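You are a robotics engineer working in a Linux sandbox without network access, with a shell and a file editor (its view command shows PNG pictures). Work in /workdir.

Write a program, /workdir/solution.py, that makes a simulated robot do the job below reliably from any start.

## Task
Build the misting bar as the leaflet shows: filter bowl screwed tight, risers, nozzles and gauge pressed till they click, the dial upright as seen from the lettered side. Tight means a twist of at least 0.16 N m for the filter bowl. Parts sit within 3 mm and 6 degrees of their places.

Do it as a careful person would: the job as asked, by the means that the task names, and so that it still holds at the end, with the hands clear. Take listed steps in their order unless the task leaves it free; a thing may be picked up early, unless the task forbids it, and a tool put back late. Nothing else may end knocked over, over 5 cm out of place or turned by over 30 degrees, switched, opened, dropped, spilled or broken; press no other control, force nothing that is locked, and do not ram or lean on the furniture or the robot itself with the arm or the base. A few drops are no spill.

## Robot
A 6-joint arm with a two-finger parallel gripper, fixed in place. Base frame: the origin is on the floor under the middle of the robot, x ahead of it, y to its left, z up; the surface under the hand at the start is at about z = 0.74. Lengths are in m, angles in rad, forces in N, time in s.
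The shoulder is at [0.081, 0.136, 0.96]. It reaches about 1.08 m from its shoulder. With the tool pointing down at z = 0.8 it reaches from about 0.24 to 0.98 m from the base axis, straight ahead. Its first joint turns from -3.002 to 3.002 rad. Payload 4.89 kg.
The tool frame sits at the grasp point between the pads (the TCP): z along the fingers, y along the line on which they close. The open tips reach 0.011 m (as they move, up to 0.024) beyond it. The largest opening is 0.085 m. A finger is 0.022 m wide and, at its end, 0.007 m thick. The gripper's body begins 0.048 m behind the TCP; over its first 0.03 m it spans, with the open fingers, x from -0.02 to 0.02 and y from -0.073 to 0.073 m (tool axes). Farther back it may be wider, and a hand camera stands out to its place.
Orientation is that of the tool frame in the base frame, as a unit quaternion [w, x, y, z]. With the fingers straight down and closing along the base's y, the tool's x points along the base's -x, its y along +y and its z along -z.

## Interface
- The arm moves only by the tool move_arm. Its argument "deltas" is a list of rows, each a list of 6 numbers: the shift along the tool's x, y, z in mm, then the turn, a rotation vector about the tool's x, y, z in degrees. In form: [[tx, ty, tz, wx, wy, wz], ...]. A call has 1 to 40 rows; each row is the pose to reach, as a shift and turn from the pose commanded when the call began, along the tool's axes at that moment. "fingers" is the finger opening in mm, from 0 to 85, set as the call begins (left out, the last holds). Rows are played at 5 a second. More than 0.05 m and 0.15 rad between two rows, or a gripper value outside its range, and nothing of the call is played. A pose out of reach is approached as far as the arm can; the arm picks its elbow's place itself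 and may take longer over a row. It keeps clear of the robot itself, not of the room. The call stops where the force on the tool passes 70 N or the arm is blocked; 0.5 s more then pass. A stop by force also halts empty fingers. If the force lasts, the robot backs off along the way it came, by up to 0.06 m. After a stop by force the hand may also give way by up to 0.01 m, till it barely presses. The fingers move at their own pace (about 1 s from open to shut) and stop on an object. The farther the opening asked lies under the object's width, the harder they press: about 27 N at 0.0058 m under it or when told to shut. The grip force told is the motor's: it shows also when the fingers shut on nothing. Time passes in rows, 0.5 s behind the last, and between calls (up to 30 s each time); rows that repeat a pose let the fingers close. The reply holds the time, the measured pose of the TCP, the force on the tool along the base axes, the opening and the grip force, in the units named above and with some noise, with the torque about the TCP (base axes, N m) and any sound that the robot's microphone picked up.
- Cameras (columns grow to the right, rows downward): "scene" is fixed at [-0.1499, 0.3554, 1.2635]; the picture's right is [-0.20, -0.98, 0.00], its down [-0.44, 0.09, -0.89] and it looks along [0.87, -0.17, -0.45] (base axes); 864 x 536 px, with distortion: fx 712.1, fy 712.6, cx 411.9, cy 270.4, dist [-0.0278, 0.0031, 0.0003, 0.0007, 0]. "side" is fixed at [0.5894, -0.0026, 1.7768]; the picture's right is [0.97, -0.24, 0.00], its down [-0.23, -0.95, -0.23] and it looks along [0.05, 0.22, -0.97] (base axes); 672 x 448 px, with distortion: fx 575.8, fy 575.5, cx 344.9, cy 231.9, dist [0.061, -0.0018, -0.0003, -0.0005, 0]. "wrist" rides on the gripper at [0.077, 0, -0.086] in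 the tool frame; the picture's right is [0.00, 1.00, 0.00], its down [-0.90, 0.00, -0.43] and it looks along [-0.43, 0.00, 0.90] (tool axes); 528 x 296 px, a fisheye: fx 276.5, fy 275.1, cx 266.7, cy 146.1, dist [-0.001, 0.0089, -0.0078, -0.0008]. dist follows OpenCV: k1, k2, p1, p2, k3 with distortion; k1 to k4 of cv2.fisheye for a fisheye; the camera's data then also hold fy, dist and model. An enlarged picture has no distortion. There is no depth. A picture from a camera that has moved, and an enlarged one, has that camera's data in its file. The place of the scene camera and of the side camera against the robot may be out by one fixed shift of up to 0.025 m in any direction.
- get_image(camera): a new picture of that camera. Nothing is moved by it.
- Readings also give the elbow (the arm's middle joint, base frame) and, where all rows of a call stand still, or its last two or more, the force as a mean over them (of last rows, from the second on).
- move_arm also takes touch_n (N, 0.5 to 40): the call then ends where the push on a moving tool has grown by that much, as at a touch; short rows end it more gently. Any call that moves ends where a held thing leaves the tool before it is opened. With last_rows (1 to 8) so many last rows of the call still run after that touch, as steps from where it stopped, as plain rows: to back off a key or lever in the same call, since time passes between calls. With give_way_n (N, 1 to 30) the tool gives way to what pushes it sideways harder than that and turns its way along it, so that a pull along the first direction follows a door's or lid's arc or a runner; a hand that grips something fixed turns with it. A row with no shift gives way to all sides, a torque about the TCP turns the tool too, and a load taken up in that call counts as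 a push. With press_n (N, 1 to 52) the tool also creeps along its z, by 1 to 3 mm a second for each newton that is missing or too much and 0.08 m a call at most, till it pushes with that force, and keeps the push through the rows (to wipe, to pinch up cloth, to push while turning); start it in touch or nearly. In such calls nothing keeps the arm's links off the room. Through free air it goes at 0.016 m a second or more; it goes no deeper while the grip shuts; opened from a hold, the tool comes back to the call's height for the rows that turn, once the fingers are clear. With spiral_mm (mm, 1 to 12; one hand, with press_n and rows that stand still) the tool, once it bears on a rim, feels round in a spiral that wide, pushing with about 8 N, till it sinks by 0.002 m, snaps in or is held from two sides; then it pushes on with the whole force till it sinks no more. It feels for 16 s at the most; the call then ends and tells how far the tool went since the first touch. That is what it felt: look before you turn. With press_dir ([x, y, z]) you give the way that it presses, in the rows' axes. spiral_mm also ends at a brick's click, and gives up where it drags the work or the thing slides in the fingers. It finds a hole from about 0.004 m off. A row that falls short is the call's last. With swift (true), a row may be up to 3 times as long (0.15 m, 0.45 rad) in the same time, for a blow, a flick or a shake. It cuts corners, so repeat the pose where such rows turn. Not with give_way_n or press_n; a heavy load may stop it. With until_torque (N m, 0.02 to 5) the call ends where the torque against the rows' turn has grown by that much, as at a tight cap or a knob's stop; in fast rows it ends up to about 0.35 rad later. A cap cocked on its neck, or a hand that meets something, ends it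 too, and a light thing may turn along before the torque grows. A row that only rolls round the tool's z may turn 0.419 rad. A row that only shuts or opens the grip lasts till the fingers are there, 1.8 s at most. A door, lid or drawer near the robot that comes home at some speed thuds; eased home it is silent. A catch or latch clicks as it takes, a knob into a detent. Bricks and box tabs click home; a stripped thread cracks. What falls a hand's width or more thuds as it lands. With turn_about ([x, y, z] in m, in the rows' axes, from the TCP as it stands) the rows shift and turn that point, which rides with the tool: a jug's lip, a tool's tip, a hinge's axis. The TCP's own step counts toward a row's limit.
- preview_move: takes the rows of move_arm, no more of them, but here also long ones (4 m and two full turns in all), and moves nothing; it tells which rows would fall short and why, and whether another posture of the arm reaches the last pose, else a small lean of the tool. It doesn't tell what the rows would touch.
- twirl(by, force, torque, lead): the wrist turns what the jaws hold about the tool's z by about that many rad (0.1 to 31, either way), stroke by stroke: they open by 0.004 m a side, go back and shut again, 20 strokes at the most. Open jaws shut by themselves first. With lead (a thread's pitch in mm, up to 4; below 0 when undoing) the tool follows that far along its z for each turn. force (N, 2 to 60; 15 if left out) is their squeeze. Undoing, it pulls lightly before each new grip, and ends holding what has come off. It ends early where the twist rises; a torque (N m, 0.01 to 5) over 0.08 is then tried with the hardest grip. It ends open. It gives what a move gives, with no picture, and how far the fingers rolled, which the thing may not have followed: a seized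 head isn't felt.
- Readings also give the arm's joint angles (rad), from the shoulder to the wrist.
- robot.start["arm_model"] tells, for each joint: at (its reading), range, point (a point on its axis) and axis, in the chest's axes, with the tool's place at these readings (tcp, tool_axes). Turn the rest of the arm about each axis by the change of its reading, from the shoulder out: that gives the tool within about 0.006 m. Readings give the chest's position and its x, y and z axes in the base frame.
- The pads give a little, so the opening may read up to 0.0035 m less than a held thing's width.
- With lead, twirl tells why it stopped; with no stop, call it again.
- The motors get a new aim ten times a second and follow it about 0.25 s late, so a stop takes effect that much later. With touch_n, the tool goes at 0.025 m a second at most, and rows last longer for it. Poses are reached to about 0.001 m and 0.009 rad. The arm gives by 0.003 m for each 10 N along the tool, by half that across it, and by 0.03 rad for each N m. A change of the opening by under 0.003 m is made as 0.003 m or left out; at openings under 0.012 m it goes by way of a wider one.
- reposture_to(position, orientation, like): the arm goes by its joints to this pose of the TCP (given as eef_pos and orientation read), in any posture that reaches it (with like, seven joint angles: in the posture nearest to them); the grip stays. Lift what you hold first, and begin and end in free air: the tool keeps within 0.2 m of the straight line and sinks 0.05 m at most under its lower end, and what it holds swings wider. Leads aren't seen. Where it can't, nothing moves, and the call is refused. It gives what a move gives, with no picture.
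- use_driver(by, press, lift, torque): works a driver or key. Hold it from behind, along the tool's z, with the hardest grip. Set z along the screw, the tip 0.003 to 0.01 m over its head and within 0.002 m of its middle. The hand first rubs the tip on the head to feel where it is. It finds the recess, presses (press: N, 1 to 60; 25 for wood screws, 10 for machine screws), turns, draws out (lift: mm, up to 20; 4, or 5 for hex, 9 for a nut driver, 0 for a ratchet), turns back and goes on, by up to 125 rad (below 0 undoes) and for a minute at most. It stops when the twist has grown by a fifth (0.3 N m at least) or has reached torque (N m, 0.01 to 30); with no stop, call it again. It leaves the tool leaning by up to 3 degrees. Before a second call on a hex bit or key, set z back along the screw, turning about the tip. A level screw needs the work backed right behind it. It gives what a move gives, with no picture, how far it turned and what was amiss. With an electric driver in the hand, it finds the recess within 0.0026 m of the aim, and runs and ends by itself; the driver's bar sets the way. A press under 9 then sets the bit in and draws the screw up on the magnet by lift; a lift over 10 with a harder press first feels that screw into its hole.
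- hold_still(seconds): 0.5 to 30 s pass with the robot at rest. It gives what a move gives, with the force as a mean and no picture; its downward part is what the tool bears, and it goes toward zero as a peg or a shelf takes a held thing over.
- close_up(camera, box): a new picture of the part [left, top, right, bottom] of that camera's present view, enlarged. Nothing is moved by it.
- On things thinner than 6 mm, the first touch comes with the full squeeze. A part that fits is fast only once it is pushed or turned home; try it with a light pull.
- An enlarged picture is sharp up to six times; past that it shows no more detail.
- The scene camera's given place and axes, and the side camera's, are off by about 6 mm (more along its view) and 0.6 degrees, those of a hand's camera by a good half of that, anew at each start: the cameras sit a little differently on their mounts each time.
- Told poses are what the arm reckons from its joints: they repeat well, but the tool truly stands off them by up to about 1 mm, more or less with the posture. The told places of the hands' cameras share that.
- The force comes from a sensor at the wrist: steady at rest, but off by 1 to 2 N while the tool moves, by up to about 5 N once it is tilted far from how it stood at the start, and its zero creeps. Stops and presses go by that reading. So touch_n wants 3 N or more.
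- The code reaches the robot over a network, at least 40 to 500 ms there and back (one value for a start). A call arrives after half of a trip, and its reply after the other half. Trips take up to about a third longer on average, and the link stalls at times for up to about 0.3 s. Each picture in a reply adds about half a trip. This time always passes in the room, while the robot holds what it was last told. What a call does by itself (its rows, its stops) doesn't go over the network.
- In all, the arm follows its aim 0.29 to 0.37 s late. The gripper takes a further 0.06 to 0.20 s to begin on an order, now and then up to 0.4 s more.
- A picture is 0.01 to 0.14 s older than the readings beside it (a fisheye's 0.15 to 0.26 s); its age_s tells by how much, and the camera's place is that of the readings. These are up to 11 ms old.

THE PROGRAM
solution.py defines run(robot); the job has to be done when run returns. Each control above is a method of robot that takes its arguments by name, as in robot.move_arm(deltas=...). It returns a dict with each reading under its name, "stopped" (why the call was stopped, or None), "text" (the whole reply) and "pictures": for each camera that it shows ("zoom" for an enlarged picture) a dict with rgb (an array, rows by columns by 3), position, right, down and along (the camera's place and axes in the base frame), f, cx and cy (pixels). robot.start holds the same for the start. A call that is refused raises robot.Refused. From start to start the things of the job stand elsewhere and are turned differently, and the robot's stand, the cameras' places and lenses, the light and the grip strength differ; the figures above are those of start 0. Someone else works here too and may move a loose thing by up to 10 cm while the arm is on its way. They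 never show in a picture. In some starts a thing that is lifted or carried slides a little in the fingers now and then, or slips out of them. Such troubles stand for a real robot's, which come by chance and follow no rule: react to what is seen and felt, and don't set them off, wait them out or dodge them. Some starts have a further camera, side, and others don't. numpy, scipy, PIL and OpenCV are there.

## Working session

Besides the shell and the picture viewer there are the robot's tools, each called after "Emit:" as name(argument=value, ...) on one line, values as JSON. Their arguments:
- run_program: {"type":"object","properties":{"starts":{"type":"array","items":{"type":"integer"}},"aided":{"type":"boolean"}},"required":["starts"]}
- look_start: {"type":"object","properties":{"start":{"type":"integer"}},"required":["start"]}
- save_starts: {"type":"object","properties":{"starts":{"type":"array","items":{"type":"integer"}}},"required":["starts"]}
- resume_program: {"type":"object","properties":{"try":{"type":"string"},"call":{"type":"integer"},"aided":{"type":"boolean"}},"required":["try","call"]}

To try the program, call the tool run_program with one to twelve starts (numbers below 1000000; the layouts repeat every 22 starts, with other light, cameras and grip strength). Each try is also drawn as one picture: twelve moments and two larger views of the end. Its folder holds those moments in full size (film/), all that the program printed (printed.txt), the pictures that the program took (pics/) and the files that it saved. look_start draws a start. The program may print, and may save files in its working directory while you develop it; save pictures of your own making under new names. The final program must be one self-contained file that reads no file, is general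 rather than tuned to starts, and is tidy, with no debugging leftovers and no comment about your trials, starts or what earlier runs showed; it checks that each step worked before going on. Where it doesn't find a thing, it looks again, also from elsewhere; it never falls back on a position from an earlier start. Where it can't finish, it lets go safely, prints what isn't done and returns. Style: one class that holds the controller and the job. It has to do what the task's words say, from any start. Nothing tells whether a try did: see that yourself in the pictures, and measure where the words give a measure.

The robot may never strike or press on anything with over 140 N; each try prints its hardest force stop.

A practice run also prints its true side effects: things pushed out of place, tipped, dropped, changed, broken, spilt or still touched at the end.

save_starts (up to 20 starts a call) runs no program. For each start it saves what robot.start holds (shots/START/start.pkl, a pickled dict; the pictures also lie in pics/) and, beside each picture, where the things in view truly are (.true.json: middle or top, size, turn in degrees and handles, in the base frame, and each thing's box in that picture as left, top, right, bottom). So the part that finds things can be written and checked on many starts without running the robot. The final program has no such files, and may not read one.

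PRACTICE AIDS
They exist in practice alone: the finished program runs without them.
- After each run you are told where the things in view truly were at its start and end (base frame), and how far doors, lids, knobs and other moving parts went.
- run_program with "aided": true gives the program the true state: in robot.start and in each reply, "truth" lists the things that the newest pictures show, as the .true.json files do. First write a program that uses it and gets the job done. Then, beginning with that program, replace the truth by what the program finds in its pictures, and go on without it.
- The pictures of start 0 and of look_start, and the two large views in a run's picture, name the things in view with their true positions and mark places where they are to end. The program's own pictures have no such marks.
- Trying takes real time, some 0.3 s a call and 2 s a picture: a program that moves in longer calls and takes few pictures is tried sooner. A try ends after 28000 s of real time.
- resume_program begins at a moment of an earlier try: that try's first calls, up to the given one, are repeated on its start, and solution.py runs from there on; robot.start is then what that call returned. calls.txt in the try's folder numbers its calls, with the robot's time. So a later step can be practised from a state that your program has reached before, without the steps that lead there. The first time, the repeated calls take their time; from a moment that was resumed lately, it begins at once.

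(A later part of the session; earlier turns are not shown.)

```bash
cd /workdir/runs/020_start0; sed -n 1,190p log.txt | cut -c1-190
```

```text
      #1 t1 n2  [557.   60.7 339.8] F [-0.6  0.  -1.2] Tz -0.01 w 85.1  {"joints allow a turn about the tool's z of": [3.142, -2.793]}
      #3 t4 n6 {'fingers': 85.0} [  27.9 -103.4  342.7] F [-0.6  0.  -0.5] Tz -0.06 w 85.1  {"joints allow a turn about the tool's z of": [2.967, -2.967]}
      #5 t7 n3 {'fingers': 85.0} [  30.  -103.3  342.6] F [ 0.2 -0.2 -0.5] Tz -0.01 w 85.1  {"joints allow a turn about the tool's z of": [2.967, -2.967]}
      #7 t11 n14 {'fingers': 85.0} [ 2.072e+02 -3.000e-01  3.551e+02] F [-0.8  0.1 -0.7] Tz -0.05 w 85.1  {"joints allow a turn about the tool's z of": [1.396, -4.538]}
      #10 t15 n8 {'fingers': 85.0} [ 78.5 -18.6 328.7] F [ 0.2  0.7 -0.5] Tz -0.01 w 85.1  {"joints allow a turn about the tool's z of": [1.745, -4.189]}
      #13 t19 n13 {'fingers': 85.0} [ 189.7 -127.1  335.1] F [-0.3  1.1  0.1] Tz -0.06 w 85.1  {"joints allow a turn about the tool's z of": [3.142, -2.793]}
      #16 t26 n22 {'fingers': 85.0} [-81.2  11.9 330.4] F [ 0.2  1.8 -0.3] Tz 0.01 w 85.1  {"joints allow a turn about the tool's z of": [4.538, -1.396]}
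      #19 t28 n4 {'fingers': 85.0} [-127.5   78.3  335.2] F [-0.1  1.6 -0.2] Tz -0.03 w 85.1  {"joints allow a turn about the tool's z of": [4.538, -1.396]}
      #22 t34 n21 {'fingers': 85.0} [ 38.6 -35.2 329.6] F [-1.9 -1.3  0.8] Tz -0.18 w 85.1  {"joints allow a turn about the tool's z of": [2.967, -2.967]}
      #24 t38 n11 {'fingers': 85.0} [-218.1 -112.8  331.3] F [ 0.  -0.7  0.1] Tz -0.03 w 85.1  {"joints allow a turn about the tool's z of": [1.745, -4.363]}
      #27 t41 n8 {'fingers': 85.0} [-263.    91.7  357. ] F [ 0.  -1.2  0.1] Tz -0.04 w 85.1  {"joints allow a turn about the tool's z of": [1.396, -4.538]}
      #30 t46 n11 {'fingers': 85.0} [-212.3   -5.1  334.4] F [-0.3 -0.5  1.9] Tz -0.05 w 85.1  {"joints allow a turn about the tool's z of": [2.618, -3.316]}
      #32 t48 n8 {'fingers': 85.0} [-330.   -40.8  349.3] F [-0.2  1.  -1. ] Tz 0.01 w 85.1  {"joints allow a turn about the tool's z of": [2.793, -3.142]}
SURVEY [0.7506 0.2828 0.7395] [-3.6 -0.6  4.1 -2.9  2.7  6.3] 15 racks 2
    blue riser foot[-173.5 -130.5   13.6] ax[-0. -0.  1.] sc0.62
    red riser foot[-279.4 -131.1    9.4] ax[0.04 0.   1.  ] sc0.83
    green riser foot[-224.8 -131.1   10.4] ax[-0.  0.  1.] sc0.70
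    yellow riser foot[-122.8 -128.8   11.3] ax[ 0.01 -0.01  1.  ] sc0.86
    blue nozzle foot[-297.5 -204.4   23.2] ax[-0.12  0.22 -0.97] sc0.79
    red nozzle foot[-50.2 -90.2   9.9] ax[0.67 0.74 0.06] sc0.77
    green nozzle foot[-216.9   -4.6    7.9] ax[-0.83  0.56  0.05] sc0.80
    yellow nozzle foot[-250.2  -87.5    9.7] ax[ 0.94 -0.32  0.05] sc0.87
    cartridge foot[  22.6 -195.8    0.2] ax[-0.01  0.01  1.  ] sc0.67
    gauge foot[ 69.2 -96.5   0.2] ax[-0.    0.05  1.  ] sc0.79
    bowl foot[ 203.2 -118.2   21.3] ax[1.   0.05 0.  ] sc0.75
    strainer foot[  77.5 -174.1    0. ] ax[-0.04  0.04  1.  ] sc0.72
    strainer foot[ 2.063e+02 -3.690e+01  2.000e-01] ax[-0.04 -0.03  1.  ] sc0.70
    strainer foot[168.4 121.9   0.4] ax[-0.03 -0.    1.  ] sc0.70
    strainer foot[-17.9  92.2  -0. ] ax[-0.01  0.    1.  ] sc0.63
CHECKPOINT 33
INSTALL cartridge foot[134.5  -0.   46. ] ax[0. 0. 1.] sc0.00
  > locate
  > pick
   plan merit 0.90 phi 0 tilt 1 open 38  5.9s
      #34 t81 n14 {'fingers': 85.0} [  22.8 -193.3  125.8] F [-0.3  0.3 -0.7] Tz 0.0 w 85.1  {"joints allow a turn about the tool's z of": [2.793, -3.316]}
      #36 t84 n4 {'fingers': 85.0} [ 1.000e-01 -1.544e+02  1.458e+02] F [-0.5  0.   0.1] Tz -0.01 w 85.1  {"joints allow a turn about the tool's z of": [2.618, -3.316]}
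   study cartridge foot[  21.5 -195.1    0.8] ax[-0.  0.  1.] sc0.81 err[-1.7  0.4  0.3] 0d
   plan merit 0.96 phi -0 tilt 0 open 38  6.7s
  > clasp
      #38 t93 n4 {'fingers': np.float64(38.0)} [  21.5 -194.8  106.5] F [-0.1  0.6 -0.1] Tz 0.0 w 38.5  {"joints allow a turn about the tool's z of": [2.793, -3.142]}
      #39 t97 n16 {'touch_n': 6} [  21.3 -195.1   46.3] F [-0.7  0.   0. ] Tz 0.0 w 38.5  {"joints allow a turn about the tool's z of": [2.793, -3.142]}
      #40 t98 n1  [  21.3 -195.1   46.5] F [-0.8  0.5 -0.2] Tz 0.0 w 38.5  {"joints allow a turn about the tool's z of": [2.793, -3.142]}
      #41 t100 n1 {'fingers': 0} [  21.3 -195.1   46.5] F [-0.7  0.6 -0.1] Tz 0.0 w 23.3  {"joints allow a turn about the tool's z of": [2.793, -3.142]}
      #42 t101 n2  [  21.3 -195.1   46.5] F [-0.6  0.5  0.2] Tz 0.0 w 23.3  {"joints allow a turn about the tool's z of": [2.793, -3.142]}
      #43 t104 n6  [  21.4 -195.5  106.4] F [-0.1  0.8 -1.3] Tz -0.01 w 22.6  {"joints allow a turn about the tool's z of": [2.793, -3.142]}
  > insert
  > bring
      #44 t107 n11  [133.4   0.4 126.6] F [ 0.1  0.1 -0.4] Tz 0.01 w 22.6  {"joints allow a turn about the tool's z of": [2.618, -3.316]}
   grip cartridge foot[132.3   0.8  81.1] ax[-0.  0.  1.] sc0.81 moved [ 0.9  1.1 -0.2] phi 0.2 err[-1.5  1.2  0.6] 0d
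      #46 t109 n5  [136.4  -0.3 110.8] F [-0.4  0.2  0.2] Tz 0.01 w 22.6  {"joints allow a turn about the tool's z of": [2.618, -3.316]}
      #47 t110 n1  [135.6   0.5 108.9] F [-1.   0.6 -0.1] Tz 0.0 w 22.6  {"joints allow a turn about the tool's z of": [2.618, -3.316]}
      #48 t114 n13 {'touch_n': 5} [135.6  -0.8  92.8] F [-1.5  0.5  4.1] Tz 0.01 w 22.6  {"joints allow a turn about the tool's z of": [2.618, -3.316]}
  > secure
  > release
      #49 t115 n1  [135.6  -0.8  92.8] F [-0.7  0.5  2.7] Tz -0.01 w 22.6  {"joints allow a turn about the tool's z of": [2.618, -3.316]}
      #50 t116 n1 {'fingers': np.float64(34.0)} [135.4  -1.   92.4] F [-1.2  0.1 -0.3] Tz -0.01 w 34.4  {"joints allow a turn about the tool's z of": [2.618, -3.316]}
      #51 t117 n1  [135.5  -0.9  92.4] F [-0.6  0.1 -0.4] Tz -0.01 w 34.4  {"joints allow a turn about the tool's z of": [2.618, -3.316]}
      #52 t119 n5  [135.4  -1.  152.5] F [ 0.1  0.1 -1.1] Tz -0.02 w 34.4  {"joints allow a turn about the tool's z of": [2.618, -3.316]}
      #53 t121 n1 {'fingers': 85.0} [135.4  -1.  152.4] F [-0.4  0.4 -1.2] Tz -0.01 w 85.1  {"joints allow a turn about the tool's z of": [2.618, -3.316]}
      #55 t123 n4 {'fingers': 85.0} [112.1  37.8 172. ] F [-0.4 -0.2 -0.9] Tz 0.0 w 85.1  {"joints allow a turn about the tool's z of": [2.618, -3.316]}
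   study cartridge foot[134.6  -0.2  45.6] ax[0. 0. 1.] sc0.94 err[-1.2  1.  -0.9] 0d
DONE cartridge 75s
CHECKPOINT 56
INSTALL bowl foot[134.5  -0.   36. ] ax[0. 0. 1.] sc0.00
  > locate
  > pick
   plan merit 0.76 phi -90 tilt 0 open 59 VIA bowl foot[ 239.8 -181.2   22.3] ax[-0.72 -0.69  0.  ] sc0.00 2.0s
      #57 t129 n8 {'fingers': 85.0} [ 248.7 -117.1  113.1] F [ 0.3  0.7 -0.6] Tz 0.0 w 85.1  {"joints allow a turn about the tool's z of": [2.443, -3.665]}
      #59 t131 n4 {'fingers': 85.0} [246.4 -71.9 133.3] F [-0.3 -0.6 -1. ] Tz -0.01 w 85.1  {"joints allow a turn about the tool's z of": [2.269, -3.665]}
   study bowl foot[ 203.3 -117.9   21.4] ax[ 1.    0.03 -0.  ] sc0.74 err[-0.6  1.1 -1.2] 2d
   plan merit 0.79 phi -90 tilt 0 open 59 VIA bowl foot[ 239.8 -181.2   22.3] ax[-0.72 -0.69  0.  ] sc0.00 2.4s
  > clasp
      #61 t136 n4 {'fingers': np.float64(58.6)} [ 249.1 -116.7   93.1] F [-0.2  0.5  0.2] Tz -0.01 w 58.5  {"joints allow a turn about the tool's z of": [2.443, -3.665]}
      #62 t140 n15 {'touch_n': 6} [ 249.2 -116.7   33.8] F [-0.2  0.6 -0.3] Tz 0.01 w 58.5  {"joints allow a turn about the tool's z of": [2.443, -3.665]}
      #63 t141 n1  [ 250.  -116.2   32.9] F [-0.2 -0.2 -0.6] Tz 0.0 w 58.5  {"joints allow a turn about the tool's z of": [2.443, -3.665]}
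      #64 t144 n1 {'fingers': 0} [ 250.1 -116.1   33.1] F [-0.4 -0.1 -0.4] Tz 0.01 w 40.7  {"joints allow a turn about the tool's z of": [2.443, -3.665]}
      #65 t145 n2  [ 250.1 -116.1   33.1] F [-0.1 -0.1 -0.4] Tz 0.01 w 40.7  {"joints allow a turn about the tool's z of": [2.443, -3.665]}
      #66 t147 n6  [ 249.1 -116.5   92.7] F [-0.9  0.3 -0.6] Tz -0.01 w 40.7  {"joints allow a turn about the tool's z of": [2.443, -3.665]}
  > lay_down
  > bring
      #67 t152 n22  [ 208.7 -215.2   65.4] F [0.2 0.3 0.1] Tz 0.0 w 40.7  {"joints allow a turn about the tool's z of": [0.175, -5.76]}
   grip bowl foot[ 240.2 -180.5   55.1] ax[-0.71 -0.7  -0.  ] sc0.74 moved [-0.  -0.5 -1.2] phi -90.0 err[ 0.4 -0.2  0.5] 79d
      #69 t155 n5  [ 207.9 -215.3   38.5] F [-0.5  0.1 -0.3] Tz -0.04 w 40.7  {"joints allow a turn about the tool's z of": [0.175, -5.76]}
      #70 t158 n8 {'touch_n': 3} [ 207.8 -215.4   32.4] F [ 0.  -0.8  0.8] Tz 0.0 w 40.7 stopped in row 8: the force on the tool changed by as much as was asked; the commanded pose now lies 
  > release
      #71 t159 n1 {'fingers': np.float64(51.0)} [ 207.8 -215.4   32.4] F [-0.2 -0.7  0.6] Tz -0.02 w 51.4  {"joints allow a turn about the tool's z of": [0.175, -5.76]}
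      #72 t160 n1  [ 207.8 -215.4   32.4] F [-0.1 -0.1  0.5] Tz -0.01 w 51.4  {"joints allow a turn about the tool's z of": [0.175, -5.76]}
      #73 t162 n6  [ 207.3 -215.6   92.7] F [-1.  -0.3  0. ] Tz -0.04 w 51.4  {"joints allow a turn about the tool's z of": [0.175, -5.76]}
  > locate
  > pick
   plan merit 0.49 phi 45 tilt 45 open 59  0.9s
      #74 t171 n33 {'fingers': 85.0} [ 201.  -217.8  108.9] F [ 0.4  1.8 -0.4] Tz -0.17 w 85.1  {"joints allow a turn about the tool's z of": [3.142, -2.793]}
      #76 t173 n4 {'fingers': 85.0} [ 170.3 -185.9  128.5] F [ 1.   1.9 -2.1] Tz -0.19 w 85.1  {"joints allow a turn about the tool's z of": [3.142, -2.793]}
   study bowl foot[ 238.9 -181.7   22.7] ax[-0.73 -0.68 -0.04] sc0.69 err[-1.6  0.8 -0.1] 83d
   plan merit 0.51 phi 45 tilt 47 open 59  0.7s
  > clasp
      #78 t176 n4 {'fingers': np.float64(58.6)} [ 198.1 -218.1   89.7] F [ 1.6  2.6 -1.4] Tz -0.27 w 58.5  {"joints allow a turn about the tool's z of": [3.142, -2.793]}
      #79 t180 n16 {'touch_n': 6} [ 199.2 -219.9   29.1] F [ 0.1  2.9 -0.5] Tz -0.29 w 58.5  {"joints allow a turn about the tool's z of": [3.142, -2.793]}
      #80 t181 n1  [ 198.1 -218.3   28.1] F [ 1.5  2.5 -0.5] Tz -0.25 w 58.5  {"joints allow a turn about the tool's z of": [3.142, -2.793]}
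      #81 t184 n1 {'fingers': 0} [ 198.1 -218.4   28.2] F [ 1.3  2.2 -0.8] Tz -0.23 w 40.0  {"joints allow a turn about the tool's z of": [3.142, -2.793]}
      #82 t185 n2  [ 198.1 -218.4   28.2] F [ 1.5  2.6 -0.6] Tz -0.27 w 40.0  {"joints allow a turn about the tool's z of": [3.142, -2.793]}
      #83 t187 n6  [ 197.9 -218.3   88.4] F [ 1.1  2.9 -2.5] Tz -0.3 w 40.0  {"joints allow a turn about the tool's z of": [3.142, -2.793]}
  > insert
  > bring
      #84 t193 n26  [133.1  -7.  161.1] F [ 0.4  2.1 -1.2] Tz -0.19 w 40.0  {"joints allow a turn about the tool's z of": [0.175, -5.76]}
   grip bowl foot[134.4  -3.8 107.6] ax[0.02 0.07 1.  ] sc0.69 moved [-2.3  0.1 -3.8] phi 49.2 err[-0.7 -3.2  2. ] 7d
      #86 t196 n5  [132.   -6.7 144.3] F [ 0.6  1.4 -0.2] Tz -0.15 w 40.0  {"joints allow a turn about the tool's z of": [0.175, -5.76]}
      #87 t197 n1  [131.9  -6.6 142.9] F [ 0.3  1.4 -0.5] Tz -0.14 w 40.0  {"joints allow a turn about the tool's z of": [0.175, -5.76]}
      #88 t204 n34 {'touch_n': 5} [132.2  -8.4 104.3] F [-0.4  1.   0.1] Tz -0.11 w 40.0 stopped in row 30: the force on the tool changed by as much as was asked; the commanded pose now lies
      #89 t215 n3 {'press_n': 9, 'press_dir': [-0.76, -0.01, 0.65], 'spiral_mm': 4} [132.2  -9.8  98.2] F [ 0.8  1.4 -0.7] Tz -0.12 w 40.0 stopped in row 3: it sank and bears again, or is he
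      #90 t217 n3  [132.7  -9.4 128.4] F [ 0.1  2.3 -1.3] Tz -0.23 w 40.0  {"joints allow a turn about the tool's z of": [0.175, -5.76]}
  ! insert it does not go in
  > back_off
      #91 t219 n5  [132.2  -9.2 178. ] F [ 0.7  1.  -1.8] Tz -0.08 w 40.0  {"joints allow a turn about the tool's z of": [0.175, -5.76]}
  > insert
  > bring
      #92 t220 n3  [132.   -7.4 159.9] F [ 1.1  2.  -0.9] Tz -0.16 w 40.0  {"joints allow a turn about the tool's z of": [0.175, -5.76]}
   grip bowl foot[139.7  16.2 115.5] ax[-0.1  -0.33  0.94] sc0.69 moved [18.   0.   7.6] phi 28.8 err[1.1 4.2 8.9] 18d
      #94 t223 n5  [132.   -7.5 157.2] F [ 0.4  1.  -0.9] Tz -0.06 w 40.0  {"joints allow a turn about the tool's z of": [0.349, -5.76]}
   grip bowl foot[129.6 -15.4 110.3] ax[0.11 0.32 0.94] sc0.69 moved [-12.6  -0.4 -10.8] phi 49.0 err[0.2 2.  7.7] 39d
      #96 t226 n6  [132.1  -7.6 153.8] F [ 0.7  1.5 -1.1] Tz -0.11 w 40.0  {"joints allow a turn about the tool's z of": [0.175, -5.76]}
   grip bowl foot[134.4  -0.9 106.6] ax[0.01 0.01 1.  ] sc0.69 moved [-1.  -0.1 -0.7] phi 49.6 err[-0.6 -1.5  8. ] 2d
      #98 t229 n4  [131.7  -7.6 138.1] F [ 1.   0.9 -1.3] Tz -0.05 w 40.0  {"joints allow a turn about the tool's z of": [0.175, -5.76]}
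      #99 t230 n1  [131.7  -7.5 137.3] F [ 0.7  1.3 -0.6] Tz -0.1 w 40.0  {"joints allow a turn about the tool's z of": [0.175, -5.76]}
      #100 t237 n35 {'touch_n': 5} [132.2  -6.8 102.2] F [0.7 1.6 0.1] Tz -0.14 w 40.0 stopped in row 28: the force on the tool changed by as much as was asked; the commanded pose now lies o
      #101 t243 n3 {'press_n': 9, 'press_dir': [-0.76, -0.01, 0.65], 'spiral_mm': 4} [132.4 -10.4  98. ] F [ 0.6  2.6 -0.1] Tz -0.15 w 40.0 stopped in row 3: it sank and bears again, or is h
      #102 t245 n3  [132.7 -10.  128.4] F [ 1.2  1.2 -1.5] Tz -0.08 w 40.0  {"joints allow a turn about the tool's z of": [0.175, -5.76]}
  ! insert it does not go in
  > back_off
      #103 t247 n5  [132.3  -9.7 178. ] F [ 0.6  2.  -1.9] Tz -0.18 w 40.0  {"joints allow a turn about the tool's z of": [0.175, -5.76]}
  > set_aside
   grip bowl foot[138.9  13.8 133.5] ax[-0.09 -0.32  0.94] sc0.69 moved [13.5 -0.2 11.3] phi 29.4 err[0.9 5.  9.1] 20d
  > lay_down
  > bring
      #105 t251 n9  [ 211.9 -211.6   81.2] F [ 0.6  2.2 -0.5] Tz -0.16 w 40.0  {"joints allow a turn about the tool's z of": [0.349, -5.585]}
   grip bowl foot[ 215.5 -204.5   32.3] ax[0.   0.01 1.  ] sc0.69 moved [ 0.3 -0.5 -1.2] phi 29.9 err[2.9 7.  7.7] 19d
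      #107 t254 n5  [ 212.1 -211.6   62.4] F [-2.9  2.  15.2] Tz -0.06 w 40.0  {"joints allow a turn about the tool's z of": [0.349, -5.585]}
      #108 t255 n16 {'touch_n': 3} [ 212.1 -211.6   62.6] F [0.1 1.2 0.3] Tz -0.09 w 40.0 stopped in row 3: the force on the tool changed by as much as was asked; the commanded pose now lies
  > release
      #109 t256 n2  [ 212.6 -211.1   62.4] F [-4.1  1.3  9.5] Tz -0.12 w 40.0  {"joints allow a turn about the tool's z of": [0.349, -5.585]}
      #110 t258 n1 {'fingers': np.float64(51.0)} [ 212.6 -211.2   62.4] F [-0.2  1.9 -0.4] Tz -0.14 w 51.1  {"joints allow a turn about the tool's z of": [0.349, -5.585]}
      #111 t259 n1  [ 212.7 -211.2   62.5] F [0.  2.1 0. ] Tz -0.15 w 51.1  {"joints allow a turn about the tool's z of": [0.349, -5.585]}
      #112 t261 n6  [ 213.6 -209.1  118. ] F [ 0.4  1.7 -1.4] Tz -0.13 w 51.1  {"joints allow a turn about the tool's z of": [0.349, -5.585]}
  > locate
  > pick
   plan merit 0.90 phi -0 tilt 0 open 59  5.2s
      #113 t269 n6 {'fingers': 85.0} [ 216.  -203.9  147.2] F [ 0.  -0.2 -0.9] Tz -0.01 w 85.1  {"joints allow a turn about the tool's z of": [0.349, -5.76]}
      #115 t271 n4 {'fingers': 85.0} [ 254.6 -227.9  167. ] F [-0.1  0.7 -0.5] Tz -0.01 w 85.1  {"joints allow a turn about the tool's z of": [0.349, -5.585]}
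   study bowl foot[ 2.077e+02 -2.201e+02 -1.000e-01] ax[-0.01 -0.01  1.  ] sc0.62 err[-0.5 -0.2 -0.6] 1d
   plan merit 0.96 phi 0 tilt 1 open 59  4.7s
  > clasp
      #117 t278 n4 {'fingers': np.float64(58.6)} [ 206.8 -221.   114.4] F [-0.3  0.8 -0.9] Tz -0.02 w 59.2  {"joints allow a turn about the tool's z of": [0.349, -5.76]}
      #118 t282 n16 {'touch_n': 6} [ 207.3 -220.7   53.9] F [ 0.1 -0.2  0.2] Tz -0.01 w 59.2  {"joints allow a turn about the tool's z of": [0.349, -5.76]}
      #119 t283 n1  [ 207.3 -220.7   54. ] F [-0.2  0.   0.2] Tz -0.01 w 59.2  {"joints allow a turn about the tool's z of": [0.349, -5.585]}
      #120 t286 n1 {'fingers': 0} [ 207.3 -220.7   54. ] F [ 0.1 -0.2  0.5] Tz -0.01 w 40.0  {"joints allow a turn about the tool's z of": [0.349, -5.585]}
      #121 t287 n2  [ 207.3 -220.7   54. ] F [ 0.  -0.2  0.4] Tz -0.01 w 40.0  {"joints allow a turn about the tool's z of": [0.349, -5.585]}
      #122 t289 n5  [ 206.9 -220.8  114.1] F [-0.9  0.2 -1.6] Tz -0.01 w 40.0  {"joints allow a turn about the tool's z of": [0.349, -5.76]}
  > insert
  > bring
      #123 t292 n10  [ 1.339e+02 -1.000e-01  1.604e+02] F [-0.2  0.3 -0.4] Tz -0.01 w 40.0  {"joints allow a turn about the tool's z of": [0.349, -5.76]}
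   grip bowl foot[134.1  -1.  105. ] ax[0.   0.02 1.  ] sc0.62 moved [-0.6  0.3  1.3] phi 1.2 err[-0.2 -0.7  1.4] 2d
      #125 t294 n4  [134.    0.  146.4] F [-0.2 -0.3  0.1] Tz 0.0 w 40.0  {"joints allow a turn about the tool's z of": [0.349, -5.76]}
      #126 t295 n1  [ 1.342e+02 -1.000e-01  1.459e+02] F [-0.1 -0.5 -0.7] Tz -0.01 w 40.0  {"joints allow a turn about the tool's z of": [0.349, -5.76]}
      #127 t303 n35 {'touch_n': 5} [134.9  -2.   99.6] F [-2.3 -3.2  1. ] Tz -0.01 w 40.0 stopped in row 33: the force on the tool changed by as much as was asked; the commanded pose now lie
      #128 t320 n3 {'press_n': 9, 'press_dir': [-0.03, 0.0, 1.0], 'spiral_mm': 4} [134.7  -7.5  99.2] F [-1.2  1.2  6.8] Tz -0.01 w 40.0  {"joints allow a turn about the tool's z of": [0.175
  > secure
  > tighten
  > release
      #129 t321 n1  [134.7  -7.5  99.2] F [-0.9 -1.3  1.9] Tz -0.01 w 40.0  {"joints allow a turn about the tool's z of": [0.175, -5.76]}
      #130 t323 n1 {'fingers': np.float64(51.0)} [134.4  -7.3  98.3] F [-0.7 -0.2 -0.8] Tz 0.0 w 51.1  {"joints allow a turn about the tool's z of": [0.175, -5.76]}
      #131 t324 n1  [134.5  -7.4  98.3] F [-0.8 -0.1 -0.7] Tz 0.0 w 51.1  {"joints allow a turn about the tool's z of": [0.175, -5.76]}
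      #132 t326 n5  [134.9  -7.2 158.3] F [-0.8  0.8 -0.5] Tz -0.02 w 51.1  {"joints allow a turn about the tool's z of": [0.175, -5.76]}
  > stroke
  > clasp
      #133 t337 n40 {'fingers': np.float64(53.0)} [133.7  -0.7 157.8] F [-0.9  0.6  0.3] Tz -0.02 w 54.0  {"joints allow a turn about the tool's z of": [4.887, -1.047]}
      #134 t340 n7 {'fingers': np.float64(53.0)} [135.1  -0.6 157.8] F [ 0.   0.8 -0.8] Tz 0.0 w 54.0  {"joints allow a turn about the tool's z of": [5.411, -0.524]}
      #135 t343 n15 {'touch_n': 6} [135.   -0.4 123. ] F [-1.1 -1.8 -1.1] Tz -0.01 w 54.4 stopped in row 11: the force on the tool changed by as much as was asked; the commanded pose now lie
      #136 t344 n1  [134.9  -0.4 125.6] F [-0.6 -0.8 -0.5] Tz -0.02 w 54.0  {"joints allow a turn about the tool's z of": [5.411, -0.524]}
  ! clasp the fingers met something
  ! stroke the fingers met something
  ! tighten the fingers met something
  ! secure the fingers met something
  > back_off
      #137 t346 n5  [134.8  -0.3 174.8] F [-0.3  0.3 -0.2] Tz -0.02 w 54.0  {"joints allow a turn about the tool's z of": [5.411, -0.524]}
  > locate
  > secure
  > tighten
  > stroke
  > clasp
      #138 t350 n4 {'fingers': np.float64(53.0)} [134.4   0.  160.1] F [ 0.  -0.7  0.5] Tz 0.0 w 54.0  {"joints allow a turn about the tool's z of": [5.76, -0.175]}
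```

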